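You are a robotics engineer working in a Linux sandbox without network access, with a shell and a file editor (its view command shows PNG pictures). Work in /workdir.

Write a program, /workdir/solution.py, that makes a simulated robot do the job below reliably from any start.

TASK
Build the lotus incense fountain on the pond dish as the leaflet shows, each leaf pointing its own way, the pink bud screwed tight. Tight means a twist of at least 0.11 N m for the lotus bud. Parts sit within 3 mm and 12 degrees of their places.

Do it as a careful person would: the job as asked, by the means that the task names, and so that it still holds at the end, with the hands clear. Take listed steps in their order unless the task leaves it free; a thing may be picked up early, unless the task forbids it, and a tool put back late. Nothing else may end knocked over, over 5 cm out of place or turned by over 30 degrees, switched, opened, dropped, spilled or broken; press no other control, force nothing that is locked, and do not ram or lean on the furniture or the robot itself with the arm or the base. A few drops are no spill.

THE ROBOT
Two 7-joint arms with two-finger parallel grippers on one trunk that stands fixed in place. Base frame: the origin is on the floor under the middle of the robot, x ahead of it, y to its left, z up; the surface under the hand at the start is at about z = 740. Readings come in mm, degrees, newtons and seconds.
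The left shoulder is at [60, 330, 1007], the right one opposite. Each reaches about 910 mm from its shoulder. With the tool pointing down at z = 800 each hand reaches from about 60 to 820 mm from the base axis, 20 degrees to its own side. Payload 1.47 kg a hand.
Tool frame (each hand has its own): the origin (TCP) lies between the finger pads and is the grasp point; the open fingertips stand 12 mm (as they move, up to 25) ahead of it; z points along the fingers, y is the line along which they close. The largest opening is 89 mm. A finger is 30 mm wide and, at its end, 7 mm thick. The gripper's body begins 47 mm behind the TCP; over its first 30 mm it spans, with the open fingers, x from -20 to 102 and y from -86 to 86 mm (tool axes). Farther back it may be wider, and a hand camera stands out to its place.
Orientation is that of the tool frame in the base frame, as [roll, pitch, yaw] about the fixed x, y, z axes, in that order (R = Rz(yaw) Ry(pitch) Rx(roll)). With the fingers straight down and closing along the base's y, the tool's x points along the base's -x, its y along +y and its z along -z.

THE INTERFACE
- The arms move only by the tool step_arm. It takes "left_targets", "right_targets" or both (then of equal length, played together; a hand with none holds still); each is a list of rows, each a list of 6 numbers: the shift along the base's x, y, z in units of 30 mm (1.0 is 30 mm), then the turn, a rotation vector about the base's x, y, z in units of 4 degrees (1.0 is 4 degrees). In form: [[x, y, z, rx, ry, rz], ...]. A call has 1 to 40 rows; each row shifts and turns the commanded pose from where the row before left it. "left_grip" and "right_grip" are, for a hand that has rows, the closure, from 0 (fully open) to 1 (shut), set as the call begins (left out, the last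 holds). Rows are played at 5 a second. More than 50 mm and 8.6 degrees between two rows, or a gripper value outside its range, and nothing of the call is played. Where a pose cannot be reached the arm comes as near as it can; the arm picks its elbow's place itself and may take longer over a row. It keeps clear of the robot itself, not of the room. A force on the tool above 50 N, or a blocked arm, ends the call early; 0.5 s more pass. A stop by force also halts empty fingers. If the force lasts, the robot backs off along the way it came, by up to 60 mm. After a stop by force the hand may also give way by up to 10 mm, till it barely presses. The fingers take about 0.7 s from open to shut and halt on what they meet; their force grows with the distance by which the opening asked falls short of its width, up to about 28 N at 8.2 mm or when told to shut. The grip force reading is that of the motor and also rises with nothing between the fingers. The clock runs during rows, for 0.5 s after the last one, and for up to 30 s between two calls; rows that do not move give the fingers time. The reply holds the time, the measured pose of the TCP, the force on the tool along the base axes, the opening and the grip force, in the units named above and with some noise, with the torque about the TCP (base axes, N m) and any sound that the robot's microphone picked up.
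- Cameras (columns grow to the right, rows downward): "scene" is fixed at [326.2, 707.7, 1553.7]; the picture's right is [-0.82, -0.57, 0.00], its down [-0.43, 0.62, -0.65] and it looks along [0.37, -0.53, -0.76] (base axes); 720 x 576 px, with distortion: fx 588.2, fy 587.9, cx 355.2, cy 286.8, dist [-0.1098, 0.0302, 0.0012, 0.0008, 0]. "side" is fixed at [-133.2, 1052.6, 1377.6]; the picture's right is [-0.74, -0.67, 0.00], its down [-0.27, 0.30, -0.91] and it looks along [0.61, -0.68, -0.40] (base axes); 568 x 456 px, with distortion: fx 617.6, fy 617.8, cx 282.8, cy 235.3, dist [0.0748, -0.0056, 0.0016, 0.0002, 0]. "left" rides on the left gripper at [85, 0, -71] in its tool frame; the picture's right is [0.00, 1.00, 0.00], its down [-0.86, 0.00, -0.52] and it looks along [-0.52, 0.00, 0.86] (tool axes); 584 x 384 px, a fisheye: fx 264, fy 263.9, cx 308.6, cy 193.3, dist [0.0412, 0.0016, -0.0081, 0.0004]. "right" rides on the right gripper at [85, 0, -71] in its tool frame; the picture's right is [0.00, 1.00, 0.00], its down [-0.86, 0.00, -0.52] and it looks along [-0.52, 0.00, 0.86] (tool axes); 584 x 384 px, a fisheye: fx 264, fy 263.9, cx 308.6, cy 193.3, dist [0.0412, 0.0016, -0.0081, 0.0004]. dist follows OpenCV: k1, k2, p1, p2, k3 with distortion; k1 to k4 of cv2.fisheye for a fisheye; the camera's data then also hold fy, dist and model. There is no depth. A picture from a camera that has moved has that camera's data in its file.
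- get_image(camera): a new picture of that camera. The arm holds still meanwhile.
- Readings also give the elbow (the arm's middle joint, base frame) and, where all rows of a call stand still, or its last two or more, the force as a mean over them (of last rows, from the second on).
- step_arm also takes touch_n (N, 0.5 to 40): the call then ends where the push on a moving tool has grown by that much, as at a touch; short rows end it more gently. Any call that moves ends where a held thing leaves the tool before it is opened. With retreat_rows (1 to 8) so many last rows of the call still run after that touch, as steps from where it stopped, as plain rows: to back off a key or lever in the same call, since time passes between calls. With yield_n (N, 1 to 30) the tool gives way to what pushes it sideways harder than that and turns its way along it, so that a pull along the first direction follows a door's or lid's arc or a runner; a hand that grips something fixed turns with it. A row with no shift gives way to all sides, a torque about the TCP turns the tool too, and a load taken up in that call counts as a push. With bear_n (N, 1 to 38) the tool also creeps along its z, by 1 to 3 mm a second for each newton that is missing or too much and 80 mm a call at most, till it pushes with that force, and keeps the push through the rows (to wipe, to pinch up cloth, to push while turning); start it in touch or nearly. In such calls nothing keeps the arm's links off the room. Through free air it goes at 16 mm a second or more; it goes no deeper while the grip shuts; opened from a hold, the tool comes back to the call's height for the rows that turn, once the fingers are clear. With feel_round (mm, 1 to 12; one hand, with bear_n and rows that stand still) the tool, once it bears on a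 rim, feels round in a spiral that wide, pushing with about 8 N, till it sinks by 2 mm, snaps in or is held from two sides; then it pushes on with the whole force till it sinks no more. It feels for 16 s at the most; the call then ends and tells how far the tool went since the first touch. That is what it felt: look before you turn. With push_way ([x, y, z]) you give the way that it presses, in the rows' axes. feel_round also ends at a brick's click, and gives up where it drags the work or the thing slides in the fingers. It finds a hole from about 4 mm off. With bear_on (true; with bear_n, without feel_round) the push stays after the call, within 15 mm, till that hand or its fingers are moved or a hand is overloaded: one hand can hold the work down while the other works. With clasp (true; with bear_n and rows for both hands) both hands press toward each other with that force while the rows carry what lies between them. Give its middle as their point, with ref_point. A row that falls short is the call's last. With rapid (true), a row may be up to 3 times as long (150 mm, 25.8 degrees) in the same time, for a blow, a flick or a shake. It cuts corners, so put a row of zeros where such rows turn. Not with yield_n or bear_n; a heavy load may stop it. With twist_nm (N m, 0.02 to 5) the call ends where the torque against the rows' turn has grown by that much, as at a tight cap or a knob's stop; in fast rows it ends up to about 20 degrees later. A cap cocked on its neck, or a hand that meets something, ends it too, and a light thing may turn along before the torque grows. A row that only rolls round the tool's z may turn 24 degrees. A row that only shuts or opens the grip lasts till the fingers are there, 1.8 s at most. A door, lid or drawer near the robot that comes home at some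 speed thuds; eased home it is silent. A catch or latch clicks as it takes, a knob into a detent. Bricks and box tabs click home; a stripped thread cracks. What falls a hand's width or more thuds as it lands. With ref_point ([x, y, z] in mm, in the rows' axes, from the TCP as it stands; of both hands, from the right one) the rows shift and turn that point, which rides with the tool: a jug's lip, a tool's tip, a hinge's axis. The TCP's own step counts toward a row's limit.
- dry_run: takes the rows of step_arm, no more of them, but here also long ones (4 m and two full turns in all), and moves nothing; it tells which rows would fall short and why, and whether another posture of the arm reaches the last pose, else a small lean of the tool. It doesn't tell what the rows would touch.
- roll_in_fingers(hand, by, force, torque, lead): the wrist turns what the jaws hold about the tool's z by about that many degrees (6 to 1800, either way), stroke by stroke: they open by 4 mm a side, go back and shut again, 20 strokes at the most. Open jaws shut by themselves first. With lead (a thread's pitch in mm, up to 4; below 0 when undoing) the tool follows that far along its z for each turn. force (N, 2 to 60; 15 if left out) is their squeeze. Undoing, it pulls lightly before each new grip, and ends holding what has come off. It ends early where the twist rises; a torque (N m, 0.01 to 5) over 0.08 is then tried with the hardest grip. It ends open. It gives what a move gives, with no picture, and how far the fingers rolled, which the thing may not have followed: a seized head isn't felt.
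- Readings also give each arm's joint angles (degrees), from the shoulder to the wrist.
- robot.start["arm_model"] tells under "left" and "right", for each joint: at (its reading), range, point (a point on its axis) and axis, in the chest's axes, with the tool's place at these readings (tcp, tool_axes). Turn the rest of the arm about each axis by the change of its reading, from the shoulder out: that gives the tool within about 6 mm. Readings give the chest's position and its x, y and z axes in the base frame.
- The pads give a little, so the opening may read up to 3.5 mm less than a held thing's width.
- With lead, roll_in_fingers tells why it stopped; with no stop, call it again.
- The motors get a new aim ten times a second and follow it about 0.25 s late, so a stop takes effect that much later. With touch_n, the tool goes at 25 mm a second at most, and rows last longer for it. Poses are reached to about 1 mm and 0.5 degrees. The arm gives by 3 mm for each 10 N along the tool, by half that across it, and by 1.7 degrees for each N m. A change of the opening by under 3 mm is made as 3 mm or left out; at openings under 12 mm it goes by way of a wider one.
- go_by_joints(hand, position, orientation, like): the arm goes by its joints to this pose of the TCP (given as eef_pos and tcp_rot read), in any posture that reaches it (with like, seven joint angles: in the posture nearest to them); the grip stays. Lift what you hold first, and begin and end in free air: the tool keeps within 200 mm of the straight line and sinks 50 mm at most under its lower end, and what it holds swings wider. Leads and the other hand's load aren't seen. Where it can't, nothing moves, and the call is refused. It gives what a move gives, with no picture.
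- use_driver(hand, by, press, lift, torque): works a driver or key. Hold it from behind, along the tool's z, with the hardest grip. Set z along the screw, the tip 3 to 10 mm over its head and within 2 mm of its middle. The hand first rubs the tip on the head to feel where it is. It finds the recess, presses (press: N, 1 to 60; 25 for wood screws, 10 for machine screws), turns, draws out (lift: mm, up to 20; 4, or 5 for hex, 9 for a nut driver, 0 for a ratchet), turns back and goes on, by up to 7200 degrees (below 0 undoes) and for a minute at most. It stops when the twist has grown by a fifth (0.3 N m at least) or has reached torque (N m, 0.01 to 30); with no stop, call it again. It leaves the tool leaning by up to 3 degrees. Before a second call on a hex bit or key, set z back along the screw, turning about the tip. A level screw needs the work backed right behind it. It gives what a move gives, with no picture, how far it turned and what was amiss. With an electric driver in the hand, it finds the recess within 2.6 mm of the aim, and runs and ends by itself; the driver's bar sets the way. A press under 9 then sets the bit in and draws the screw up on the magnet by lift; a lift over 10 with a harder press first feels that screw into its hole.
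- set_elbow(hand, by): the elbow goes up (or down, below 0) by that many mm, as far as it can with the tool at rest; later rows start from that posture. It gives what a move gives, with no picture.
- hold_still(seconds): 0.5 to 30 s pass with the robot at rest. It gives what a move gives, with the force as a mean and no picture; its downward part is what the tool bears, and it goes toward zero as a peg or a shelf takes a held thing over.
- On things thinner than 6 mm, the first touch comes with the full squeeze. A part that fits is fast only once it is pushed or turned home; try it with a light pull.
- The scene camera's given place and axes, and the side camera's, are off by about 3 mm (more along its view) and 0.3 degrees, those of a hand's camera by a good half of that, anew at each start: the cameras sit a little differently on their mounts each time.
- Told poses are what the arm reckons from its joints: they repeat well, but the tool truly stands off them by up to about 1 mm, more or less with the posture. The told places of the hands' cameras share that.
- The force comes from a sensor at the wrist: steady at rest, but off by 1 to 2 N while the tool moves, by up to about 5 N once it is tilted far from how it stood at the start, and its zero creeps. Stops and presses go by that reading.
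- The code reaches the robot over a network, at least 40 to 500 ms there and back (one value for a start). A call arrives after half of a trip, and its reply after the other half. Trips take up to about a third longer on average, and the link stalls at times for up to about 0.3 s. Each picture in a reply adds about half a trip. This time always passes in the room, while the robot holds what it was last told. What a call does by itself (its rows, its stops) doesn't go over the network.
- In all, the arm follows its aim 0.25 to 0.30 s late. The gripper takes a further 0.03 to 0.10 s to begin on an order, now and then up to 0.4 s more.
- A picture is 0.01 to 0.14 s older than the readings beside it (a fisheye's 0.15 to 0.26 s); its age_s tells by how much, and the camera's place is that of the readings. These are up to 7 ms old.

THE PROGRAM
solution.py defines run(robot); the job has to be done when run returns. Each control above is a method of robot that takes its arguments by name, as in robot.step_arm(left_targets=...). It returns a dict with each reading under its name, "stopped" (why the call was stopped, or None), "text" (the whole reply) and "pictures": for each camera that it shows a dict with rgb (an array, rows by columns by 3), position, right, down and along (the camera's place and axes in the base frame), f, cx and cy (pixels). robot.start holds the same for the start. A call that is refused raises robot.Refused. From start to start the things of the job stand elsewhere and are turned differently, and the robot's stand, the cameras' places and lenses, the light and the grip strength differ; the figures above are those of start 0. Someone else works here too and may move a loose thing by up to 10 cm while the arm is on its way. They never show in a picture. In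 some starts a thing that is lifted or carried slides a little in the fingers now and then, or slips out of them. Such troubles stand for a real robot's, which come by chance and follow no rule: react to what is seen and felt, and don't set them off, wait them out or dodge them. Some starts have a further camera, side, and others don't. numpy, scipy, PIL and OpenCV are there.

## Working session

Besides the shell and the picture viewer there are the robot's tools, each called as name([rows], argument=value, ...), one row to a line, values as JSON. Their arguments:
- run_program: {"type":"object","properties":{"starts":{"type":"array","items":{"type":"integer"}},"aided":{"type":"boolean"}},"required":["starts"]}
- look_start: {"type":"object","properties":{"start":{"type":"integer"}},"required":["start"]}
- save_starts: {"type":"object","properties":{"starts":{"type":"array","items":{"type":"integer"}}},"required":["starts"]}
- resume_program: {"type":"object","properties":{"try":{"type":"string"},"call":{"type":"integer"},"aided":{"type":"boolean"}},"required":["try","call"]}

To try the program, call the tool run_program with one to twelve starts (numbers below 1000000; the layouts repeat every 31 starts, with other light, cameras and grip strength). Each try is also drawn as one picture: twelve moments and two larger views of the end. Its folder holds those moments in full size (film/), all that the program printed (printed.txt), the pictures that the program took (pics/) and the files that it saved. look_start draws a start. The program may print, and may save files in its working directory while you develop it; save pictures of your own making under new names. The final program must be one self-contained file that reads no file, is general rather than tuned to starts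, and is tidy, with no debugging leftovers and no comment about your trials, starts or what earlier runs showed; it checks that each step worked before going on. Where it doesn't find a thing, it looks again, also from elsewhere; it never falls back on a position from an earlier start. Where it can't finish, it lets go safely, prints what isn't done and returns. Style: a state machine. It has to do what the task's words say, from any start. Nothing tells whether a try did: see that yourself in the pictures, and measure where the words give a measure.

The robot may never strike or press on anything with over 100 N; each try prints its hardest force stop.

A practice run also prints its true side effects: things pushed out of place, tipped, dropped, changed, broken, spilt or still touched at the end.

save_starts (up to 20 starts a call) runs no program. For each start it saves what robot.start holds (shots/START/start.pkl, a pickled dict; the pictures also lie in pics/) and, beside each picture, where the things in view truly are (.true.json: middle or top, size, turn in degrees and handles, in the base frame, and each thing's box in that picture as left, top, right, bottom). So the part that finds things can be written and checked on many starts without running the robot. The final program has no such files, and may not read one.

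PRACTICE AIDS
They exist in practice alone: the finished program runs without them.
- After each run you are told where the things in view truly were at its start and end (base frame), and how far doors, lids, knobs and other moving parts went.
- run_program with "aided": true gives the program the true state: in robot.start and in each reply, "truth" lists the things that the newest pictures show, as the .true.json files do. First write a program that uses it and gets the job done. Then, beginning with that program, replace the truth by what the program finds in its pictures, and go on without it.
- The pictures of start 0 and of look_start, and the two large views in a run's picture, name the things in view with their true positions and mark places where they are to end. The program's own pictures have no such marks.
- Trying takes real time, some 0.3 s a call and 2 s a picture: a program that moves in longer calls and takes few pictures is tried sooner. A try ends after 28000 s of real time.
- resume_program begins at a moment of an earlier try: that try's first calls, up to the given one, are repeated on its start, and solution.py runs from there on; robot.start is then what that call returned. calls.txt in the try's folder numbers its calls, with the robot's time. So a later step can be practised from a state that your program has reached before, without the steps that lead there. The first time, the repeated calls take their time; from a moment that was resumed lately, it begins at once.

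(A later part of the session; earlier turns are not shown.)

```bash
cd /workdir && cat src/70_bench.py
```

```text
# ---------------------------------------------------------------- the workplace

Plan = namedtuple("Plan", "cost arm grip stopover")


class Bench:
    """What is known of the table, and the ways to move about over it and look at things."""

    def __init__(self, robot):
        self.robot = robot
        self.arms = [Arm(robot, "left"), Arm(robot, "right")]
        self.loose, self.mounted = kit(), []
        self.dish, self.capped = None, False
        self.in_reach = np.minimum(*[norm(GRID - arm.chain.shoulder[:2]) for arm in self.arms]) < 920
        self.heights = self.tabletop = None
        self.firm_ground = []
        self.carved = np.full(GRID.shape[:2], WALL_HEIGHT, np.float32)
        self.chance, self.unrest = np.random.default_rng(0), 0.0

    def vary(self, costs):
        """After a setback the costs are shaken, so that the next attempt goes another way."""
        return costs + self.unrest * self.chance.random(np.shape(costs))

    def chart(self, views):
        """Updates the height map and the rough places of the loose parts."""
        self.carved = np.minimum(self.carved, carve(views))
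        self.heights, bare = map_surroundings(self.carved)
        self.tabletop = self.in_reach & (cv2.morphologyEx(np.uint8(bare), cv2.MORPH_CLOSE, disc_kernel(70)) > 0)
        for part in self.loose:
            place = self.sight(views, part)
            if place is not None:
                part.place = place

    def sight_dish(self, views):
        """Takes the dish's rough place from the views, if they show it."""
        cell = sighting(views, teal, 88, TABLE + 18, self.in_reach)
        if cell is not None and (self.dish is None or norm(GRID[cell] - self.dish.p[:2]) > 20):
            self.dish = Pose(np.r_[GRID[cell], TABLE])
        return cell is not None

    def sight(self, views, part, where=True):
        """The point under the part, as far as the views show it."""
        floor = self.floor()
        where = where & np.where(floor > 0, part.maybe_on_dish, self.tabletop)
        for place in part.missing_from:
            where &= norm(GRID - place[:2]) > 25
        for other in self.loose if part.maybe_fallen else []:
            if other is not part and other.place is not None:
                where &= norm(GRID - other.place[:2]) > other.radius + 8
        weights = where if part.place is None else where * (1 - 0.4 * ramp(norm(GRID - part.place[:2]), 30, 160))
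        hue = or_anything(part.hue) if part.maybe_fallen else part.hue
        cell = sighting(views, hue, part.radius, TABLE + floor + part.middle[2], weights)
        return None if cell is None else np.r_[GRID[cell], TABLE + floor[cell]]

    def floor(self):
        """Height map of what a part can come to rest on: the dish's floor and the mounted leaves."""
        heights = np.zeros(GRID.shape[:2], np.float32)
        if self.dish is not None:
            stamp(heights, self.dish.p, DISH_RADIUS, DISH_FLOOR)
        for part in self.mounted:
            if isinstance(part.shape, Leaf):
                stamp(heights, (self.dish @ part.seat)(part.middle + 5 * X), part.radius + 6, part.seat.p[2] + 8)
        return heights

    def fountain_shape(self, view, pose):
        """The outline of the dish with the frog and the leaves that are on it."""
        return dish_shape(view, pose) + [edges._replace(points=part.seat(edges.points))
                                         for part in self.mounted if part.keyed
                                         for edges in part.shape(view, pose @ part.seat)]

    def on_rod(self, pose):
        return norm((pose.p - self.dish.p)[:2]) < 9

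    def rise(self, pose):
        """How far a part has to go straight up from this pose to be free."""
        return TABLE + ROD_TOP + 25 - pose.p[2] if self.on_rod(pose) else HOVER

    def room(self, arm, without=None, at_rod=False, others_parked=True):
        """What this arm has to keep clear of, leaving out one part and, for work on it, the rod."""
        heights = self.heights.copy()
        placed = [part for part in self.loose if part.place is not None]
        for part in placed:
            heights[norm(GRID - part.place[:2]) < 1.25 * part.radius + 22] = 0
        if self.dish is not None:
            heights = np.where(norm(GRID - self.dish.p[:2]) < DISH_RADIUS + 30, self.floor(), heights)
            stamp(heights, self.dish.p, DISH_RADIUS, DISH_RIM - 2, DISH_RADIUS - 9)
            if not at_rod:
                stamp(heights, self.dish.p, 14, ROD_TOP + 30 * self.capped)
            for part in self.mounted:
                if not part.on_rod:
                    stamp(heights, self.dish(part.seat.p), part.radius + 5, part.seat.p[2] + part.height)
        for part in placed:
            if part is not without:
                stamp(heights, part.place, 1.2 * part.radius + 5, part.place[2] - TABLE + part.height)
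        columns = [(*a.chain.shoulder - Z * drop, 65) for a in self.arms for drop in (0, 100, 200)]
        columns += [(0, 0, height, 50) for height in range(800, 1500, 80)]
        others = [a.balls(a.home_joints if others_parked else a.joints) for a in self.arms if a is not arm]
        return Room(heights, np.vstack([columns] + others))

    def travel(self, arm, goal, load=None, hold=None):
        """Moves the hand through free air, with the part that it holds."""
        joints, _ = arm.chain.inverse([goal])
        shape = hand_points(arm.gap)
        if load is not None:
            shape = np.vstack([shape, hold(load.shape.points[::5])])
        for attempt in range(3):
            ways = routes(self.room(arm, load, others_parked=False), arm, goal, joints[0], shape)
            if len(ways) > attempt:
                with suppress(self.robot.Refused):
                    if any(arm.swing(pose, posture) for pose, posture in ways[attempt]):
                        raise Setback("the arm was stopped on its way")
                    return
        raise Setback("the arm finds no clear way")

    def open_wide(self, arm):
        """Opens the hand fully, after rising as far as it needs room for that."""
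        room = self.room(arm)
        poses = [arm.aim.shifted(rise * Z) for rise in range(0, 141, 20)]
        roomy = np.isfinite(room.crowding(np.array([pose(hand_points(FULL_GAP)) for pose in poses])))
        if not roomy[0]:
            arm.move(poses[roomy.argmax()], 12)
        arm.set_gap(FULL_GAP)

    def park(self, arm):
        if norm(arm.pose.p - arm.home.p) > 10 or norm(turn_vector(arm.pose.R.T @ arm.home.R)) > 5:
            self.travel(arm, arm.home)

    def park_all(self):
        lower, higher = sorted(self.arms, key=lambda arm: arm.pose.p[2])
        with suppress(Setback):
            self.park(higher)
        self.park(lower)
        self.park(higher)

    def overview(self):
        self.park_all()
        fixed = [name for name in self.robot.start["pictures"] if name not in ("left", "right")]
        return ([arm.look() for arm in self.arms]
                + [View(self.robot.get_image(camera=name)["pictures"][name]) for name in fixed])

    def clear_for(self, arm):
        for other in self.arms:
            if other is not arm:
                self.park(other)
        return arm

    def nearest_arm(self, point):
        return self.clear_for(min(self.arms, key=lambda arm: norm(arm.chain.shoulder - point)))

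    def sweep(self, first):
        """Yields pictures of the whole table from nearby, beginning round the given point."""
        unseen = self.tabletop | (self.floor() > 0)
        while unseen.any():
            target = np.r_[GRID[unseen][norm(GRID[unseen] - first[:2]).argmin()], TABLE]
            unseen &= norm(GRID - target[:2]) > 210
            with suppress(Setback):
                yield self.observe(self.nearest_arm(target), target, 260, 50)

    def observe(self, arm, target, distance, elevation, unlike=()):
        """A picture of the target from about that far and high, and not from where the `unlike` ones were taken."""
        options = [(h, lean, e, d) for h in range(0, 360, 15) for e in (elevation, elevation - 15, elevation + 15)
                   for lean in (55 - e, 75 - e) for d in (distance, distance + 45)]
        poses = [viewpoint(target, *option) for option in options]
        _, costs = self.room(arm).rate(arm.chain, poses, hand_points(arm.gap))
        for i, (h, _, e, d) in enumerate(options):
            costs[i] += abs(e - elevation) / 30 + (d - distance) / 60
            for view in unlike:
                costs[i] += 4 * ramp(abs(wrap(2 * (h - bearing(target - view.camera.p)))), 150, 0)
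        best = np.argmin(self.vary(costs))
        if not np.isfinite(costs[best]):
            raise Setback("no camera gets near enough")
        self.travel(arm, poses[best])
        return arm.look()

    def rate_lift(self, arm, room, tools, gap, rise):
        """Postures and costs for the hand to come straight down to each of the tool poses."""
        shape = hand_points(gap)
        costs, joints = np.full(len(tools), np.inf), np.zeros((len(tools), 7))
        level = [i for i, tool in enumerate(tools) if abs(tool.R[2, 1]) < 0.12 and tool(shape)[:, 2].min() > TABLE + 1.8]
        if level:
            q_low, low = room.rate(arm.chain, [tools[i] for i in level], shape)
            joints[level], high = room.rate(arm.chain, [tools[i].shifted(Z * rise) for i in level], shape)
            costs[level] = np.where(np.abs(q_low - joints[level]).max(1) < 70, low + 0.5 * high, np.inf)
        return joints, costs

    def plan(self, part, pose):
        """How to take the part so that it can be mounted, or else set down where that is possible."""
        def rate(pose):
            threaded, at_seat = self.on_rod(pose), norm((pose.p - self.dish(part.seat.p))[:2]) < 9
            costs = np.full((len(self.arms), len(part.grips), len(AZIMUTHS)), np.inf)
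            for a, g in np.ndindex(costs.shape[:2]):
                grip = part.grips[g]
                if grip.mounts or not at_seat:
                    tools = [pose @ azimuth @ grip.tool for azimuth in AZIMUTHS]
                    _, costs[a, g] = self.rate_lift(self.arms[a], rooms[a, threaded], tools,
                                                    grip.width + SPARE_GAP, self.rise(pose))
            return costs

        def cheapest(taking, leaving, stopover=None):
            leaving = leaving if part.keyed else leaving.min(-1, keepdims=True)
            costs = self.vary(taking + leaving + np.array([[grip.cost] for grip in part.grips]))
            a, g, k = np.unravel_index(costs.argmin(), costs.shape)
            grip = part.grips[g]
            return Plan(costs.min(), self.arms[a], grip._replace(tool=AZIMUTHS[k] @ grip.tool), stopover)

        rooms = {(a, threaded): self.room(arm, part, threaded)
                 for a, arm in enumerate(self.arms) for threaded in (False, True)}
        here, seat = rate(pose), rate(self.dish @ part.seat)
        best = cheapest(here, seat)
        for stopover, crowding in self.resting_poses(part):
            if best.cost < (12 if best.stopover else 10):
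                break
            there = rate(stopover)
            first = cheapest(here, there, stopover)
            cost = 6 + crowding + first.cost + min(cheapest(there, seat).cost, 100)
            if cost < best.cost:
                best = first._replace(cost=cost)
        if not np.isfinite(best.cost):
            raise Setback(f"no hand can take the {part.name} where it lies")
        return best

    def plan_strokes(self, part):
        """The arm, and the tool's axes at the start of a stroke, for screwing the part on from above."""
        options = []
        for arm in self.arms:
            room = self.room(arm, part, at_rod=True)
            for lean in (0, -6, 6, -10, 10, -14, 14, -20, 20, -28, 28):
                tools = [self.dish @ part.seat @ azimuth @ Pose(20 * Z, attitude(0, lean)) for azimuth in AZIMUTHS]
                joints, costs = self.rate_lift(arm, room, tools, 42, 50)
                for k, tool in enumerate(tools):
                    stroke = k - np.arange(STROKE // 10 + 1)
                    if np.isfinite(costs[stroke]).all() and np.abs(np.diff(joints[stroke], axis=0)).max() < 30:
                        options.append((self.vary(costs[stroke].max() + abs(lean) / 6), arm, tool.R))
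        if not options:
            raise Setback(f"no hand can turn the {part.name}")
        return min(options, key=lambda option: option[0])[1:]

    def resting_poses(self, part):
        """Poses in which the part can be set down on the table, each with how crowded it is there."""
        room = self.room(self.arms[0], part)
        poses = [pose for spot in self.free_spots(room) for pose in part.poses_at(spot, 30)[:24]]
        rated = [(pose, room.crowding(pose(part.shape.points)[None] + Z)[0]) for pose in poses]
        return [(pose, crowding) for pose, crowding in rated if np.isfinite(crowding)]

    def free_spots(self, room):
        """The roomiest places that both arms reach well, amid those where the table is seen to carry things."""
        carried = [circle(30, count=8) + place for place in self.firm_ground] + [circle(170) + self.dish.p]
        carried += [part.place for part in self.loose if part.place is not None and norm(part.place - self.dish.p) < 330]
        amid = cv2.fillConvexPoly(np.zeros(GRID.shape[:2], np.uint8),
                                  cv2.convexHull(np.int32(np.c_[cell_of(np.vstack(carried))[::-1]])), 1)
        space = cv2.distanceTransform(np.uint8(room.floors[0] == TABLE), cv2.DIST_L2, 5) * CELL
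        reach = np.maximum(*[norm(GRID - arm.chain.shoulder[:2]) for arm in self.arms])
        merit = np.minimum(space, 130) - 0.3 * np.abs(reach - 520)
        merit[(space < 40) | (amid * cv2.erode(np.uint8(self.tabletop), disc_kernel(60)) == 0)] = -np.inf
        spots = []
        while len(spots) < 4 and np.isfinite(merit.max()):
            spot = GRID[np.unravel_index(merit.argmax(), merit.shape)]
            spots.append(np.r_[spot, TABLE])
            merit[norm(GRID - spot) < 110] = -np.inf
        return spots
```

```bash
cd /workdir && cat src/80_task.py
```

```text
# ---------------------------------------------------------------- the job

State = Enum("State", "SURVEY MEASURE_DISH SEARCH INSPECT GRASP SET_ASIDE CARRY MOUNT "
                      "REGRIP SCREW TIGHTEN VERIFY RECOVER FINISH DONE")

# Where a part that catches is tried next: along the fingers' width, where the hold is less sure, and across it.
PROBES = [(0, 0), (1, 0), (-1, 0), (0, 0.9), (0, -0.9), (2, 0), (-2, 0),
          *[(u, v) for u in (1, -1, 2, -2) for v in (0.9, -0.9)], (3, 0), (-3, 0)]


class Assembly:
    """The state machine: each state is a method of the same name that returns the next state."""

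    def __init__(self, robot):
        self.robot, self.bench = robot, Bench(robot)
        self.arm = self.bench.arms[0]
        self.rod_offset = {arm: np.zeros(3) for arm in self.bench.arms}
        self.surveyed = self.dish_checked = False
        self.views, self.pose, self.plan = [], None, None   # the part as it lies, and how it is to be taken
        self.hold = None                                    # its pose in the tool's frame
        self.target = self.hover = None                     # where it is going, and where the hand came down from
        self.wind_up, self.strokes = None, 0                # the tool's pose at the start of a stroke
        self.tight = False
        self.setbacks = 0

    @property
    def part(self):
        return self.bench.loose[0]

    @property
    def seat(self):
        """The part's place, as the working arm has measured it."""
        return self.bench.dish.shifted(self.rod_offset[self.arm]) @ self.part.seat

    def run(self, state=State.SURVEY):
        while state is not State.DONE:
            try:
                state = getattr(self, state.name.lower())()
            except (Setback, self.robot.Refused) as trouble:
                print(f"{state.name}: {trouble}")
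                self.setbacks += 1
                state = State.RECOVER if self.setbacks <= PATIENCE else State.FINISH

    # ---- finding things

    def survey(self):
        """Charts the table from the first pictures and finds how the hands' cameras sit."""
        bench, pictures = self.bench, self.robot.start["pictures"]
        views = [arm.view(pictures[arm.side]) for arm in bench.arms]
        views += [View(pictures[name]) for name in pictures if name not in ("left", "right")]
        bench.sight_dish(views)
        bench.chart(views)
        for arm in bench.arms:
            arm.raise_elbow()
        bench.park_all()
        for arm, first in zip(bench.arms, views):
            arm.mount = camera_mount([first, arm.look()])
        self.surveyed = True
        return State.MEASURE_DISH

    def measure_dish(self):
        """Finds the dish's place and turn, then the rod's tip with each hand."""
        bench = self.bench
        views = bench.overview()
        if not bench.sight_dish(views):
            views = next(([view] for view in bench.sweep(self.arm.pose.p) if bench.sight_dish([view])), None)
            if views is None:
                raise Setback("the dish is not in sight")
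        for _ in range(3):
            bench.dish = fit_shape(views, sliding(bench.dish), BOWL[0], (10, 10, 0.1, 0.1)).pose
        bench.chart(views)
        nearest = self.arm = bench.nearest_arm(bench.dish.p)
        views = self.look_round(bench.dish(DISH_FLOOR * Z), 250, 55, 2)
        rim = fit_shape(views, sliding(bench.dish), BOWL[0], (6, 6, 0.5, 0.1)).pose
        fit = max((fit_shape(views, sliding(Pose.upright(rim.p, yaw)), bench.fountain_shape, (1, 1, 0.5, 5))
                   for yaw in range(0, 360, 12)), key=support_of)
        if fit.support < (0.35 if bench.mounted else 0.5):
            raise Setback("the dish is not where it was sighted")
        bench.dish = fit.pose
        for arm in sorted(bench.arms, key=lambda a: a is not nearest):
            self.arm = bench.clear_for(arm)
            views = self.look_round(bench.dish(ROD_SHOULDER * Z), 135, 30, 3)
            fit = fit_shape(views, sliding(bench.dish), rod_shape(self.part.seat.p[2] + 1), (2, 2, 1.5, 0.01))
            self.rod_offset[arm] = fit.x[:3] * (fit.support > 0.6)
        self.dish_checked = True
        return State.VERIFY if self.part.maybe_on_dish else State.SEARCH

    def look_round(self, target, distance, elevation, count):
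        views = []
        for _ in range(count):
            views.append(self.bench.observe(self.arm, target, distance, elevation, views))
        return views

    def search(self):
        """Finds the next part's rough place: from afar, and failing that by going over the table."""
        bench, part = self.bench, self.part
        bench.chart(bench.overview())
        if part.place is None:
            places = (bench.sight([view], part) for view in bench.sweep(bench.dish.p))
            part.place = next((place for place in places if place is not None), None)
        if part.place is None:
            part.missing_from.clear()
            raise Setback(f"the {part.name} is not in sight")
        self.arm = bench.nearest_arm(part.place)
        return State.INSPECT

    def inspect(self):
        """Makes sure from nearby that this is the part, and plans how to take it."""
        part, sighted = self.part, self.part.place
        try:
            self.look_at_part()
        except Setback:
            part.missing_from = part.missing_from[-4:] + [sighted, part.place]
            part.place = None
            raise
        self.bench.firm_ground.append(part.place)
        self.plan = self.bench.plan(self.part, self.pose)
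        return State.GRASP

    def look_at_part(self):
        """Looks from one side after another, till the pictures that show the part agree on its pose."""
        bench, part = self.bench, self.part
        taken, views, guesses = [], [], []
        for _ in range(4):
            view = bench.observe(self.arm, part.place + part.middle[2] * Z, 140 + part.radius, 55, taken)
            place = bench.sight([view], part, norm(GRID - part.place[:2]) < 130)
            if place is not None and norm((place - part.place)[:2]) > 45:
                part.place, taken, views, guesses = place, [], [], []
                continue
            taken.append(view)
            support = 0.0
            if place is not None:
                views.append(view)
                guesses.append(recognise(view, part, place).pose)
                pose, _, support = best_fit(views, part, guesses)
                part.place = np.r_[pose(part.middle)[:2], place[2]] if support > 0.3 else place
                if support > part.likeness - 0.07 * min(len(views) - 1, 2):
                    self.views, self.pose = views, pose
                    return
            if len(taken) > 1 + len(views) or len(views) > 1 and support < 0.22:
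                break
        raise Setback(f"the {part.name} is not where it was sighted")

    # ---- taking and carrying

    def grasp(self):
        if self.plan.arm is not self.arm:
            self.arm, self.views = self.bench.clear_for(self.plan.arm), []
        arm, part, grip = self.arm, self.part, self.plan.grip
        rise = self.bench.rise(self.pose) * Z
        arm.set_gap(grip.width + SPARE_GAP)
        self.bench.travel(arm, (self.pose @ grip.tool).shifted(rise))
        self.hover = arm.aim
        self.follow_part()
        if arm.move(self.pose @ grip.tool, 5, touch_n=6) and norm((self.pose @ grip.tool).p - arm.pose.p) > 2:
            raise Setback("the hand met something on its way down")
        self.follow_part()
        if norm((self.pose @ grip.tool).p - arm.pose.p) > 1.2:
            arm.move(self.pose @ grip.tool)
        arm.set_gap(grip.width - 12)
        part.maybe_fallen = True
        if not grip.width - 3.6 < arm.gap < grip.width + 2.5:
            raise Setback(f"the fingers missed the {part.name}")
        offset = (arm.pose.inverse @ self.pose)(grip.centre) - grip.tool.inverse(grip.centre)
        self.hold = grip.tool.inverse.shifted(offset * (1, 0, 1))
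        self.hover = arm.aim.shifted(rise)
        self.withdraw()
        self.require_hold()
        return State.CARRY if self.plan.stopover is None else State.SET_ASIDE

    def follow_part(self):
        """Checks that the part is still there, and refines its pose with the new picture."""
        place, shape = sliding(self.pose, self.part.middle), self.part.shape
        self.views.append(self.arm.look())
        fit = fit_shape(self.views[-1:], place, shape, (1.5, 1.5, 0.5, 2), hue_weight=SHADED)
        if fit.support < 0.3 or norm(fit.x[:3]) > 5:
            raise Setback(f"the {self.part.name} has moved")
        if len(self.views) > 1:
            fit = fit_shape(self.views, place, shape, (1.5, 1.5, 0.7, 2), (5, 3), SHADED)
        self.pose = fit.pose

    def holding(self):
        return self.hold is not None and self.arm.gap > self.plan.grip.width - 9

    def require_hold(self):
        if not self.holding():
            raise Setback(f"the {self.part.name} has slipped out of the fingers")

    def follow_slide(self):
        """Looks whether the part has sunk, tipped or spun in the fingers, and if so corrects the hold."""
        def slid(aside, sunk, tipped, spun):
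            turned = hold.turned(Y * tipped + hold.axis * spun, hold(self.plan.grip.centre))
            return turned.shifted(Y * aside - view.tool.R[2] * sunk)

        def fit_from(guess=(0, 0, 0, 0), spread=(0.4, 1.5, 3, 1.5)):
            fit = fit_shape([view], lambda x, _: view.tool @ slid(*guess + x), part.shape, spread, hue_weight=SHADED)
            return fit._replace(x=guess + fit.x)

        view, hold, part = self.arm.look(), self.hold, self.part
        near = fit_from()
        far = max((fit_from((0, sunk, tipped, 0)) for tipped in range(-32, 33, 8) for sunk in (0, 5)), key=support_of)
        best = far if far.support > near.support + 0.15 else near
        if best.support > fit_from(spread=(0.4, 0.003, 0.003, 0.003)).support + 0.2:
            _, sunk, tipped, spun = best.x
            plainly_tipped = abs(math.radians(tipped)) * part.radius > 1.75
            self.hold = slid(0, max(sunk, -1), tipped * plainly_tipped, spun)

    def bring_over(self, targets):
        """Carries the part to above the handiest of the targets."""
        arm, bench, part = self.arm, self.bench, self.part
        rise = bench.rise(targets[0])
        joints, costs = bench.rate_lift(arm, bench.room(arm, part, bench.on_rod(targets[0])),
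                                        [target.shifted(2 * Z) @ self.hold.inverse for target in targets],
                                        self.plan.grip.width + 12, rise - 2)
        costs += np.abs(joints - arm.joints).max(1) / 100 - [3 * target.axis[2] for target in targets]
        if not np.isfinite(costs.min()):
            raise Setback("the hand cannot get there with this grip")
        self.target = targets[bench.vary(costs).argmin()]
        bench.travel(arm, self.target.shifted(rise * Z) @ self.hold.inverse, part, self.hold)
        self.require_hold()
        self.hover = arm.aim
        self.follow_slide()

    def set_aside(self):
        """Puts the part down on the table, to take it anew."""
        part, poses = self.part, [self.plan.stopover]
        if self.plan.stopover is None:
            rated = self.bench.resting_poses(part)
            least = min((crowding for _, crowding in rated), default=0)
            poses = [pose for pose, crowding in rated if crowding < least + 1] or [self.pose]
        self.bring_over([target for pose in poses for target in part.variants(pose)])
        self.arm.move(self.target.shifted(8 * Z) @ self.hold.inverse, 5, touch_n=6)
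        self.set_down()
        part.place, part.maybe_on_dish = np.r_[self.target(part.middle)[:2], TABLE], False
        part.missing_from.clear()
        return State.INSPECT if self.dish_checked else State.MEASURE_DISH

    def carry(self):
        self.part.place, self.part.maybe_on_dish, self.dish_checked = None, True, False
        self.part.missing_from.clear()
        self.bring_over(self.part.variants(self.seat))
        slide, centre = self.plan.grip.tool @ self.hold, self.plan.grip.centre
        if angle_between(slide.axis, Z) > 9 or norm(slide(centre) - centre) > 8:
            raise Setback(f"the {self.part.name} has slid too far in the fingers")
        return State.MOUNT

    # ---- mounting

    def mount(self):
        """Feeds the part over the rod or into its ring."""
        entry = self.part.entry
        seated = self.target @ self.hold.inverse
        self.arm.move(seated.shifted((entry + 14) * Z), 5, touch_n=6)
        self.arm.steer(seated.shifted((entry + 4) * Z), 3)
        self.work_down(entry - 5, 1.0, 2.5, 1.5 if self.part.on_rod else 2.5)
        if self.part.name == "bud":
            self.lower(-1, 1, 3)
            self.require_hold()
            self.bench.capped = True
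            self.let_go()
            return State.REGRIP
        if self.part.on_rod:
            self.work_down(entry - 24, 1.2, 3, 0.8)
            self.work_down(6, 4, 6, 0.8)
        self.set_down()
        return State.VERIFY

    def set_down(self):
        """Lowers the part the last bit, and lets go only once it is felt to bear."""
        touched = self.lower(-6, 1, 2.5)
        self.require_hold()
        if not touched:
            raise Setback(f"the {self.part.name} finds nothing to rest on")
        self.let_go()

    def clearance(self):
        """How far the held part is above its target."""
        return self.arm.pose(self.hold.p)[2] - self.target.p[2]

    def lower(self, clearance, stride, touch):
        return self.arm.move(self.arm.aim.shifted((clearance - self.clearance()) * Z), stride, touch_n=touch)

    def work_down(self, clearance, stride, touch, pitch):
        """Lowers the part; where it catches, it is lifted a little and tried to the sides, `pitch` apart."""
        arm, first = self.arm, self.arm.pose
        across = unit(first.R[:, 1] * (1, 1, 0))
        for u, v in PROBES:
            if u or v:
                height, stride = arm.pose.p[2] + 3, min(stride, 2)
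                arm.move(arm.aim.shifted(5 * Z))
                arm.steer(Pose((*first.p[:2], height), arm.aim.R).shifted(pitch * (u * np.cross(across, Z) + v * across)))
            caught = self.lower(clearance, stride, touch)
            self.require_hold()
            if not caught or self.clearance() < clearance + (1 if self.part.on_rod else 2.5):
                return
        raise Setback(f"the {self.part.name} does not go down")

    def withdraw(self):
        """Goes straight up again to the height that the hand came down from."""
        hover, self.hover = self.hover, None
        if self.arm.move(self.arm.aim.shifted((hover.p - self.arm.aim.p) * Z), 12) and self.hold is None:
            raise Setback("the hand has caught on something")

    def let_go(self):
        self.arm.set_gap(max(self.plan.grip.width + 12 if self.plan else 0, self.arm.gap))
        self.hold = None
        self.withdraw()
        self.bench.open_wide(self.arm)

    # ---- screwing the bud on

    def regrip(self):
        """Brings an open hand down over the bud, as upright as the arm's reach allows."""
        arm, axes = self.bench.plan_strokes(self.part)
        self.arm = self.bench.clear_for(arm)
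        self.wind_up, self.strokes = Pose(self.seat(21 * Z), axes), 0
        arm.set_gap(BUD_WIDTH + 12)
        self.bench.travel(arm, self.wind_up.shifted(52 * Z))
        self.hover = arm.aim
        if arm.move(self.wind_up, 4, touch_n=5):
            raise Setback("the hand met something on its way down")
        return State.SCREW

    def grip_bud(self):
        """Takes the bud at the start of a stroke; returns the torque reading of the empty hand."""
        self.arm.move(self.wind_up)
        idle = self.arm.torque[2]
        self.arm.set_gap(BUD_WIDTH - 12)
        if self.arm.gap < BUD_WIDTH - 6:
            raise Setback("the bud is not between the fingers")
        return idle

    def screw(self):
        """One stroke down the thread."""
        self.strokes += 1
        if self.strokes * STROKE > 10 * 360:
            raise Setback("the bud does not get tight")
        self.grip_bud()
        resisted = self.arm.move(self.wind_up.turned(-STROKE * Z, self.wind_up.p), twist_nm=0.1)
        self.arm.set_gap(BUD_WIDTH + 9)
        return State.TIGHTEN if resisted else State.SCREW

    def tighten(self):
        """Turns on in small steps, reading the twist that the bud bears at rest."""
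        arm, idle, twists = self.arm, self.grip_bud(), [0.0]
        while min(twists[-2:]) < FIRM and 3 * len(twists) <= STROKE and sum(twist > 0.09 for twist in twists) < 9:
            arm.move(arm.aim.turned(-3 * Z, arm.aim.p))
            twists.append(arm.torque[2] - idle)
        arm.set_gap(BUD_WIDTH + 9)
        if max(twists) < TIGHT + 0.01:
            return State.SCREW
        print(f"The bud bears a twist of {max(twists):.2f} N m.")
        self.tight = True
        self.let_go()
        return State.VERIFY

    # ---- checking and recovering

    def verify(self):
        """Looks whether the part sits in its place; one that hangs on the rod is taken off again."""
        bench, part, seat = self.bench, self.part, self.seat
        views = self.look_round(seat(part.height / 2 * Z), 170, 30, 2)
        fit = fit_shape(views, sliding(seat), part.shape, (1.5, 1.5, 3, 6), hue_weight=0.7)
        if not self.dish_checked:
            shape = rod_shape(part.seat.p[2] + part.height + 1) if part.on_rod else dish_shape
            dish = fit if bench.capped else fit_shape(views, sliding(seat @ part.seat.inverse), shape, (2, 2, 0.5, 1))
            if dish.support < 0.45 or norm(dish.x[:2]) > 1.5:
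                return State.MEASURE_DISH
            self.dish_checked = True
        if fit.support < 0.45 and part.on_rod:
            fit = best_fit(views, part, [seat @ Pose.upright(height * Z, yaw) for height in np.arange(0, part.entry, 7)
                                         for yaw in range(0, 360 if part.keyed else 1, 15)], 3)
        if fit.support < (0.45 if part.on_rod else 0.4):
            bench.capped = False
            return State.SEARCH
        miss = seat.inverse @ fit.pose
        in_place = abs(miss.p[2]) < 2.6 and norm(miss.p[:2]) < 4 and (abs(miss.yaw) < 8 or not part.keyed)
        if part.name == "bud" and not (in_place and self.tight):
            bench.capped = True
            return self.redo(State.REGRIP)
        if not in_place:
            self.views, self.pose, self.plan = views, fit.pose, bench.plan(part, fit.pose)
            return self.redo(State.GRASP)
        print(f"The {part.name} is in its place.")
        bench.mounted.append(bench.loose.pop(0))
        self.setbacks = bench.unrest = 0
        return State.SEARCH if bench.loose else State.FINISH

    def redo(self, state):
        print(f"VERIFY: the {self.part.name} does not sit right")
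        self.setbacks += 2
        return state if self.setbacks <= PATIENCE else State.FINISH

    def recover(self):
        """Frees the hand, then takes up the work from what is still known for sure."""
        arm = self.arm
        self.bench.unrest = min(self.setbacks - 1, 4)
        self.hover = self.hover or arm.aim.shifted(np.clip(TABLE + 260 - arm.aim.p[2], 0, 40) * Z)
        if self.holding():
            self.withdraw()
            self.plan = self.plan._replace(stopover=None)
            return State.SET_ASIDE
        self.let_go()
        if not self.dish_checked:
            return State.MEASURE_DISH if self.surveyed else State.SURVEY
        return State.VERIFY if self.part.maybe_on_dish else State.SEARCH

    def finish(self):
        """Sets down whatever is still held, takes the hands away and reports."""
        with suppress(Setback, self.robot.Refused):
            self.hover = self.hover or self.arm.aim
            if self.holding():
                self.arm.move(self.arm.aim.shifted((TABLE - self.arm.aim.p[2]) * Z), 2, touch_n=3)
            self.let_go()
        with suppress(Setback, self.robot.Refused):
            self.bench.park_all()
        for part in self.bench.loose:
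            print(f"Not done: the {part.name} is not {'screwed tight' if part.name == 'bud' else 'in its place'}.")
        return State.DONE


def run(robot):
    Assembly(robot).run()
```

```bash
cd /workdir && cat mk.sh lg.sh; cat dev/trace.py; cat dev/x3.py; cat dev/ed.py; cat dev/lib.py; ls; ls runs 2>/dev/null | tail -30
```

```text
#!/bin/bash
cd /workdir; cat src/*.py dev/trace.py "$@" > solution.py; python -m py_compile solution.py
#!/bin/bash
sed -E 's/ +(left|right) joints allow.*//' /workdir/runs/$1_start$2/log.txt | cut -c1-${3:-170}


# ================= development trace (not part of the final program)
import pickle as _pk, traceback as _tb
np.set_printoptions(suppress=True,precision=2,linewidth=200)
_L=open('log.txt','w',buffering=1);_V=[];_N=[0]
def log(*a): print(*a,file=_L)
def _ps(p): return f'{np.round(p.p,2)} yaw {p.yaw:.1f} tilt {angle_between(p.axis,Z):.1f}'
class _Robot:
    def __init__(s,r): s._r=r;s.start=r.start;s.Refused=r.Refused;s.asm=None
    def __getattr__(s,n):
        f=getattr(s._r,n)
        def g(**k):
            try: r=f(**k)
            except s.Refused as e: log('   REFUSED',n,e,{a:np.round(b,1) if isinstance(b,list) else b for a,b in k.items()},[a.joints for a in s.asm.bench.arms]);raise
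            _N[0]+=1
            side=k.get('hand') or ('left' if 'left_targets' in k else 'right' if 'right_targets' in k else s.asm.arm.side if n=='hold_still' else None)
            if side and side+'_eef_pos' in r:
                o={a:(len(b) if a.endswith('targets') else round(b,2) if isinstance(b,float) else b) for a,b in k.items() if a not in('position','orientation','like','hand')}
                log(f'   #{_N[0]} t{r["time"]:.0f}',n[:4],side[0],*[f'{a.split("_")[-1] if side in a else a}={b}' for a,b in o.items()],'p',r[side+'_eef_pos'],'F',r.get(side+'_mean force',r[side+'_force']),'T',r[side+'_ft_torque'],'gap',r[side+'_finger_gap'],*(['q',np.int_(r[side+'_joint angles'])]+['POSTURE',np.int_(k['like'])]*int(np.abs(np.array(k['like'])-r[side+'_joint angles']).max()>15) if 'like' in k else ['q',np.int_(r[side+'_joint angles'])] if n=='set_elbow' or r['stopped'] else []),('STOP '+str(r['stopped'])[8:].replace('the force on the tool changed by as much as was asked','touch').replace('the torque grew by the amount asked','twist').split(';')[0]) if r['stopped'] else '',*[f'{a}={b}' for a,b in r.items() if a not in _KEYS and 'mean force' not in a and 'joints allow' not in a and 'stopped in' not in a])
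            elif n=='get_image' and k['camera']==s.asm.arm.side and 'truth' in r and s.asm and s.asm.bench.loose:
                w=s.asm.part.name.split()
                for t in r['truth']:
                    if all(x in t['name'] for x in w): log(f'   #{_N[0]} truth',k['camera'],t.get('centre'),t.get('yaw'),t.get('tilt'),t.get('foot_top_z'))
            return r
        return g
_KEYS={'time','stopped','text','pictures','truth','chest position','chest axes'}|{h+'_'+k for h in('left','right') for k in('eef_pos','tcp_rot','force','ft_torque','finger_gap','grip_force','joint angles','elbow')}
_vi=View.__init__
def _init(s,*a,**k):
    _vi(s,*a,**k);s.n=len(_V);_V.append(s)
View.__init__=_init
_fs=fit_shape;_depth=[0]
def fit_shape(views,place,shape,spread,*a,**k):
    f=_fs(views,place,shape,spread,*a,**k)
    import sys;who=sys._getframe(1).f_code.co_name
    if not _depth[0] and who[0]!='<' and who!='best_fit' and sys._getframe(2).f_code.co_name[0]!='<': log('  fit',who,[v.n for v in views],'x',f.x,'sup %.2f'%f.support,_ps(f.pose))
    return f
_rec=recognise
def recognise(views,part,*a,**k):
    _depth[0]+=1;f=_rec(views,part,*a,**k);_depth[0]-=1
    log('  recognise',[views.n],part.name,'sup %.2f'%f.support,_ps(f.pose));return f
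_lo=Assembly.lower
def _lower(s,c,*a):
    r=_lo(s,c,*a)
    if r: log('  lower to %.1f stopped at %.1f'%(c,s.clearance()))
    return r
Assembly.lower=_lower
_sl=Assembly.follow_slide
def _slide(s):
    h=s.hold;_sl(s);c=s.plan.grip.centre
    if s.hold is not h: log('  SLIDE',s.arm.pose.R@(s.hold(c)-h(c)),turn_vector(s.hold.R@h.R.T))
Assembly.follow_slide=_slide
_pl=Bench.plan
def _plan(s,part,*a,**k):
    p=_pl(s,part,*a,**k);log('  plan %.2f'%p.cost,p.arm.side,'lean %.0f'%(angle_between(p.grip.tool.axis,-Z)*-np.sign(p.grip.tool.R[2,0])),p.grip.width,p.stopover and _ps(p.stopover));return p
Bench.plan=_plan
def _plain(o):
    if isinstance(o,Pose): return('P',o.p,o.R)
    if isinstance(o,Arm): return('A',o.side)
    if isinstance(o,Part): return('T',o.name)
    if isinstance(o,Plan): return('L',[_plain(x) for x in o])
    if isinstance(o,Grip): return('G',[_plain(x) for x in o])
    if isinstance(o,View): return('W',{k:_plain(np.uint8(v) if k=='rgb' else v) for k,v in o.__dict__.items()})
    if isinstance(o,list): return('l',[_plain(x) for x in o])
    if isinstance(o,dict): return('d',[(_plain(a),_plain(b)) for a,b in o.items()])
    return('v',o)
def _fancy(t,A):
    k=t[0]
    if k=='P':return Pose(t[1],t[2])
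    if k=='A':return [a for a in A.bench.arms if a.side==t[1]][0]
    if k=='T':return A._parts[t[1]]
    if k=='L':return Plan(*[_fancy(x,A) for x in t[1]])
    if k=='G':return Grip(*[_fancy(x,A) for x in t[1]])
    if k=='W':
        v=View.__new__(View);v.__dict__={a:_fancy(b,A) for a,b in t[1].items()};v.rgb=np.float32(v.rgb);return v
    if k=='l':return[_fancy(x,A) for x in t[1]]
    if k=='d':return{_fancy(a,A):_fancy(b,A) for a,b in t[1]}
    return t[1]
_SN={}
def _snap(A,name):
    import zlib
    d=dict(state=name,asm={k:_plain(v) for k,v in A.__dict__.items() if k not in('robot','bench','_parts','views')},
      bench={k:_plain(v) for k,v in A.bench.__dict__.items() if k not in('robot','arms')},
      arms=[{k:_plain(v) for k,v in a.__dict__.items() if k not in('robot','chain','reply')} for a in A.bench.arms],
      parts={p.name:{k:_plain(getattr(p,k)) for k in('place','missing_from','maybe_on_dish','maybe_fallen')} for p in A.bench.loose+A.bench.mounted})
    _SN[_N[0]]=zlib.compress(_pk.dumps(d),1)
def _restore(robot,folder,call):
    import zlib
    D=_pk.load(open(folder+'/snaps.pkl','rb'));d=_pk.loads(zlib.decompress(D[call]));robot.start=D['start'];A=Assembly(robot);A._parts={p.name:p for p in A.bench.loose}
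    for o,e in[(A,d['asm']),(A.bench,d['bench'])]+list(zip(A.bench.arms,d['arms']))+[(A._parts[k],v) for k,v in d['parts'].items()]:
        for k,v in e.items(): setattr(o,k,_fancy(v,A))
    _N[0]=call;return A,State[d['state']]
def _wrap(st):
    f=getattr(Assembly,st.name.lower())
    def g(s):
        log(f'== {st.name} {s.part.name if s.bench.loose else ""} (after call {_N[0]}, cpu {time.process_time():.0f})');_snap(s,st.name)
        try: return f(s)
        except Setback as e: log('  SETBACK',e);raise
    setattr(Assembly,st.name.lower(),g)
for _s in State:
    if hasattr(Assembly,_s.name.lower()): _wrap(_s)
RESUME=None;EXPERIMENT=None
def run(robot):
    robot=_Robot(robot)
    try:
        if RESUME:
            A,st=_restore(robot,*RESUME);robot.asm=A
            EXPERIMENT(A) if EXPERIMENT else A.run(st)
        else:
            A=robot.asm=Assembly(robot);A.run()
    except Exception: log(_tb.format_exc());print(_tb.format_exc()[-600:])
    finally:
        _SN['start']=robot.start;_pk.dump(_SN,open('snaps.pkl','wb'))
        _pk.dump([_plain(v) for v in _V],open('views.pkl','wb'))

_done=set();_c=Assembly.carry
def _carry(A):
    arm,b,part=A.arm,A.bench,A.part
    if part.name in _done: return _c(A)
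    _done.add(part.name)
    c=arm.aim(A.hold(A.plan.grip.centre));lean=angle_between(arm.aim.axis,-Z)*-np.sign(arm.aim.R[2,0])
    leaf='leaf' in part.name
    if part.name!='bud':
        arm.move(arm.aim.turned(arm.aim.R[:,1]*(25 if leaf else 68)*np.sign(lean+.1),c).shifted((TABLE+(85 if leaf else 40)-c[2])*Z))
    arm.set_gap(50);arm.move(arm.aim.shifted(30*Z));arm.set_gap(3);log('DROPPED');raise Setback('test drop')
Assembly.carry=_carry
Assembly.regrip=lambda A:State.DONE
def sub(f,*pairs):
    import glob
    f=glob.glob(f'/workdir/src/{f}*')[0] if isinstance(f,int) else f
    s=open(f).read()
    for a,b in zip(pairs[::2],pairs[1::2]):
        if isinstance(a,tuple):
            i=s.index(a[0]);j=s.index(a[1],i) if a[1] else len(s);s=s[:i]+b+s[j:]
        else:
            assert a in s,a;s=s.replace(a,b)
    open(f,'w').write(s)
import sys,glob;sys.path.insert(0,'/workdir/dev')
from viz import zoom,label,sheet,poly,dots,ld,truth,json,os,pickle
for f in sorted(glob.glob('/workdir/src/*.py')): exec(compile(open(f).read(),f,'exec'))
def vzoom(v,P,half,n=400,gain=170):
    c=dict(position=v.camera.p,right=v.camera.R[:,0],down=v.camera.R[:,1],along=v.camera.R[:,2],f=v.focal[0],fy=v.focal[1],cx=v.centre[0],cy=v.centre[1],dist=v.dist,model='fisheye' if v.fisheye else 'radial',rgb=v.rgb)
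    return zoom(c,P,half,n,gain=gain)
def show(v,pose,shape,P,half,n=400,txt=''):
    im,to=vzoom(v,P,half,n)
    for e in shape(v,pose):
        if len(e.points): dots(im,to(pose(e.points)))
    return label(im,txt)
def resid(v,pose,e,reach=3):
    off=np.arange(-reach-2,reach+2.1,.5);uv=v.project(pose(e.points))
    s,l=edge_strength(v,uv,e,off);pk,pl=edge_peaks(s,off)
    vt=pk*l*s**2/(s**2+25)*np.exp(-.5*(pl/(reach*.6))**2);b=vt.argmax(1);r=np.arange(len(b))
    return pl[r,b],vt[r,b]*v.shows(uv),uv+e.normals*pl[r,b][:,None]
def start_views(s):
    st=ld(f'/workdir/shots/{s}/start.pkl');out=[]
    for h,p in st['pictures'].items():
        if h in('left','right'):
            v=View(p);v.tool=Pose(st[h+'_eef_pos'],Rotation.from_euler('xyz',st[h+'_tcp_rot'],degrees=True).as_matrix());v.gap=st[h+'_finger_gap'];out.append(v)
        else: out.append(View(p))
    return st,out
def dataset(run,s):
    D=ld(f'/workdir/runs/{run}_start{s}/data.pkl');st,SV=start_views(s);out=[];mounts={}
    for side in('left','right'):
        sv=SV[list(st['pictures']).index(side)];off=sv.camera.inverse@sv.tool
        def mk(d,m=Pose()):
            v=View(d['pic'],wood=sv.wood);v.tool=v.camera@off;v.gap=d['gap'];v.told=v.camera;v.camera=v.camera@m;v.tag=d['tag'];v.side=side;v.s=s;return v
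        ds=[d for d in D if d['side']==side]
        m=camera_mount([sv,mk(ds[0])]);mounts[side]=m
        out+=[mk(d,m) for d in ds]
    return out,mounts
def _fancy(t):
    k=t[0]
    if k=='P':return Pose(t[1],t[2])
    if k=='W':
        v=View.__new__(View);v.__dict__={a:_fancy(b) for a,b in t[1].items()};v.rgb=np.float32(v.rgb);return v
    if k=='l':return[_fancy(x) for x in t[1]]
    return t[1]
class Views:
    def __init__(s,run,st): s.d=ld(f'/workdir/runs/{run}_start{st}/views.pkl')
    def __getitem__(s,i): return _fancy(s.d[i])
    def __len__(s): return len(s.d)
K={p.name:p for p in kit()}
def restore(run,s,call):
    import zlib
    src=open('/workdir/dev/trace.py').read();ns=dict(globals());exec(src[src.index('def _fancy'):src.index('_SN={}')],ns)
    D=ld(f'/workdir/runs/{run}_start{s}/snaps.pkl');d=pickle.loads(zlib.decompress(D[call]))
    class R:
        class Refused(Exception):pass
    r=R();r.start=D['start'];A=Assembly(r);A._parts={p.name:p for p in A.bench.loose}
    for o,e in[(A,d['asm']),(A.bench,d['bench'])]+list(zip(A.bench.arms,d['arms']))+[(A._parts[k],v) for k,v in d['parts'].items()]:
        for k,v in e.items(): setattr(o,k,ns['_fancy'](v,A))
    return A
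np.set_printoptions(suppress=True,precision=2,linewidth=200)
__pycache__
dev
lg.sh
mk.sh
pics
runs
shots
solution.py
src
start0
tmp
019_start10
019_start12
019_start13
019_start2
019_start6
019_start9
020_start10
020_start12
020_start14
020_start15
020_start16
020_start17
020_start18
020_start19
021_start20
021_start21
021_start22
021_start25
022_start20
022_start21
022_start22
022_start25
023_start17
023_start23
023_start26
023_start27
023_start28
023_start29
023_start30
023_start7
```

```bash
cd /workdir && for s in 17 23 26 27 28 29 30 7; do echo "=== $s"; ./lg.sh 023 $s 150 | grep -E "SETBACK|SLIDE|REFUSED|POSTURE|Traceback" ; ./lg.sh 023 $s 150 | awk '/^== MOUNT/{n=$3" "$4; c=0} /lower to/{c++} /^== (VERIFY|REGRIP)/{if(n){printf "%s:%d  ", n, c; n=""}}'; echo; ./lg.sh 023 $s 150 | grep -E "fit verify" | sed -E 's/.*sup ([0-9.]+).*/\1/' | tr '\n' ' '; echo; ./lg.sh 023 $s 150 | grep -E "fit follow_part" | sed -E 's/.*sup ([0-9.]+).*/\1/' | sort | head -4| tr '\n' ' '; echo; tail -1 runs/023_start$s/log.txt | cut -c1-40; grep -E "^== FINISH" runs/023_start$s/log.txt; done
```

```text
=== 17
   REFUSED go_by_joints it found no way there; nothing moved {'hand': 'right', 'position': array([ 656.3,  -77.9, 1060. ]), 'orientation': array([180.
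  SLIDE [-0.    0.   -0.47] [ 0.01 -0.    0.01]
  SLIDE [ 0.   0.  -0.7] [0.01 0.   0.04]
frog (after:1  red bead:1  green leaf:1  black bead:1  yellow leaf:1  blue bead:1  white leaf:1  bud (after:3  
0.62 0.69 0.74 0.94 0.68 1.00 0.69 1.00 0.73 0.98 0.79 0.97 0.84 0.95 0.96 
0.67 0.71 0.72 0.74 
   #431 t904 go_b r p [389.9, -320.2, 10
== FINISH  (after call 427, cpu 68)
=== 23
  SLIDE [-0.    0.    0.79] [0.12 0.   0.37]
  SLIDE [ 0.   -0.    0.52] [0. 0. 0.]
  SETBACK the black bead has moved
  SLIDE [-0.01  0.   -3.83] [0.38 3.45 0.48]
  SLIDE [ 0.   -0.01 -4.7 ] [ 0. -0.  0.]
   REFUSED go_by_joints it found no way there; nothing moved {'hand': 'right', 'position': array([ 606.4,  -28.3, 1060. ]), 'orientation': array([180.
   REFUSED go_by_joints it found no way there; nothing moved {'hand': 'right', 'position': array([615.1, 119.6, 945.9]), 'orientation': array([-177. ,
   REFUSED go_by_joints it found no way there; nothing moved {'hand': 'right', 'position': array([ 606.4,  -28.3, 1060. ]), 'orientation': array([180.
frog (after:1  red bead:3  green leaf:1  black bead:1  yellow leaf:1  blue bead:6  white leaf:2  bud (after:1  
0.65 0.71 0.74 1.00 0.68 1.00 0.63 0.96 0.77 0.99 0.77 0.93 0.83 0.82 0.95 
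0.00 0.61 0.67 0.69 
   #458 t898 go_b r p [390.1, -320.1, 10
== FINISH  (after call 454, cpu 74)
=== 26
  SETBACK the frog has moved
   REFUSED go_by_joints it found no way there; nothing moved {'hand': 'right', 'position': array([696. , -16.8, 990. ]), 'orientation': array([ 180. ,
   REFUSED go_by_joints it found no way there; nothing moved {'hand': 'left', 'position': array([ 755.3,   20.7, 1060. ]), 'orientation': array([-180.
   REFUSED go_by_joints it found no way there; nothing moved {'hand': 'left', 'position': array([ 755.3,   20.7, 1060. ]), 'orientation': array([-180.
   REFUSED go_by_joints it found no way there; nothing moved {'hand': 'right', 'position': array([ 757. ,   15.6, 1060. ]), 'orientation': array([-180
   REFUSED go_by_joints it found no way there; nothing moved {'hand': 'left', 'position': array([ 755.7,   19.9, 1060. ]), 'orientation': array([ 180.
   REFUSED go_by_joints it found no way there; nothing moved {'hand': 'left', 'position': array([ 755.7,   19.9, 1060. ]), 'orientation': array([ 180.
frog (after:1  red bead:1  green leaf:1  black bead:1  yellow leaf:1  blue bead:1  white leaf:1  bud (after:7  
0.63 0.76 0.76 0.98 0.64 0.99 0.71 0.97 0.72 0.97 0.82 0.86 0.80 0.97 0.98 
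0.10 0.52 0.56 0.62 
   #492 t1072 go_b l p [389.7, 320.1, 10
== FINISH  (after call 488, cpu 90)
=== 27
  SETBACK the frog has moved
   REFUSED go_by_joints it found no way there; nothing moved {'hand': 'left', 'position': array([663.2,  39.8, 990. ]), 'orientation': array([-180. , 
   REFUSED go_by_joints it found no way there; nothing moved {'hand': 'left', 'position': array([654.6, -31.1, 912.4]), 'orientation': array([179.5,  
   REFUSED go_by_joints it found no way there; nothing moved {'hand': 'left', 'position': array([663.2,  39.8, 990. ]), 'orientation': array([-180. , 
  SLIDE [ 0.   -0.   -0.37] [0.54 0.   0.69]
  SETBACK the yellow leaf has slipped out of the fingers
  SETBACK the yellow leaf has slipped out of the fingers
   REFUSED go_by_joints it found no way there; nothing moved {'hand': 'left', 'position': array([704.4,  67.7, 980.9]), 'orientation': array([ 180. , 
   REFUSED go_by_joints it found no way there; nothing moved {'hand': 'left', 'position': array([ 738.3,  204.6, 1002.7]), 'orientation': array([-179.
   REFUSED go_by_joints it found no way there; nothing moved {'hand': 'left', 'position': array([704.4,  67.7, 980.9]), 'orientation': array([ 180. , 
  SLIDE [-0.    0.    0.81] [-0.01  0.   -0.01]
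frog (after:1  red bead:1  green leaf:1  black bead:1  yellow leaf:1  blue bead:1  white leaf:2  bud (after:17  
0.59 0.69 0.71 1.00 0.60 0.98 0.68 0.99 0.50 0.95 0.80 0.98 0.66 0.97 0.96 
0.00 0.50 0.59 0.73 
   #548 t1237 go_b l p [389.5, 319.9, 10
== FINISH  (after call 544, cpu 89)
=== 28
frog (after:2  red bead:1  green leaf:1  black bead:1  yellow leaf:1  blue bead:1  white leaf:1  bud (after:1  
0.59 0.70 0.80 0.98 0.77 0.70 0.93 0.76 0.96 0.69 1.00 0.76 0.95 0.84 0.92 0.95 
0.56 0.68 0.74 0.76 
   #461 t1070 go_b r p [389.8, -320.0, 1
== FINISH  (after call 457, cpu 80)
=== 29
  SLIDE [-0.   -0.   -0.64] [ 0.03 -0.    0.03]
  SLIDE [-0.   -0.    0.77] [0.26 0.   0.34]
  SLIDE [-0.    0.   -0.63] [-0.03  0.    0.  ]
frog (after:1  red bead:1  green leaf:1  black bead:5  yellow leaf:1  blue bead:3  white leaf:3  bud (after:2  
0.59 0.67 0.76 1.00 0.62 1.00 0.72 0.98 0.65 0.93 0.79 0.95 0.72 0.97 0.92 
0.64 0.68 0.74 0.76 
   #445 t847 go_b r p [389.8, -320.3, 10
== FINISH  (after call 441, cpu 67)
=== 30
   REFUSED go_by_joints it found no way there; nothing moved {'hand': 'left', 'position': array([563.6,  40.3, 990. ]), 'orientation': array([-180. , 
  SLIDE [-0. -0.  1.] [0.02 0.   0.03]
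  SLIDE [0. 0. 1.] [0.01 0.   0.01]
   REFUSED go_by_joints it found no way there; nothing moved {'hand': 'left', 'position': array([ 605.2,   69.3, 1060. ]), 'orientation': array([ 180.
frog (after:1  red bead:6  green leaf:1  black bead:1  yellow leaf:1  blue bead:1  white leaf:1  bud (after:1  
0.65 0.68 0.75 1.00 0.65 1.00 0.73 0.97 0.66 0.95 0.84 1.00 0.89 0.89 0.94 
0.49 0.50 0.53 0.56 
   #435 t946 go_b l p [389.3, 320.0, 104
== FINISH  (after call 431, cpu 68)
=== 7
   REFUSED go_by_joints it found no way there; nothing moved {'hand': 'left', 'position': array([ 608.4,   24.4, 1060. ]), 'orientation': array([180. 
frog (after:1  red bead:1  green leaf:1  black bead:1  yellow leaf:1  blue bead:1  white leaf:1  bud (after:1  
0.62 0.72 0.79 0.98 0.66 1.00 0.70 0.98 0.74 0.96 0.82 0.88 0.87 0.95 0.97 
0.58 0.68 0.75 0.75 
   #417 t1026 go_b l p [389.8, 320.2, 10
== FINISH  (after call 413, cpu 67)
```

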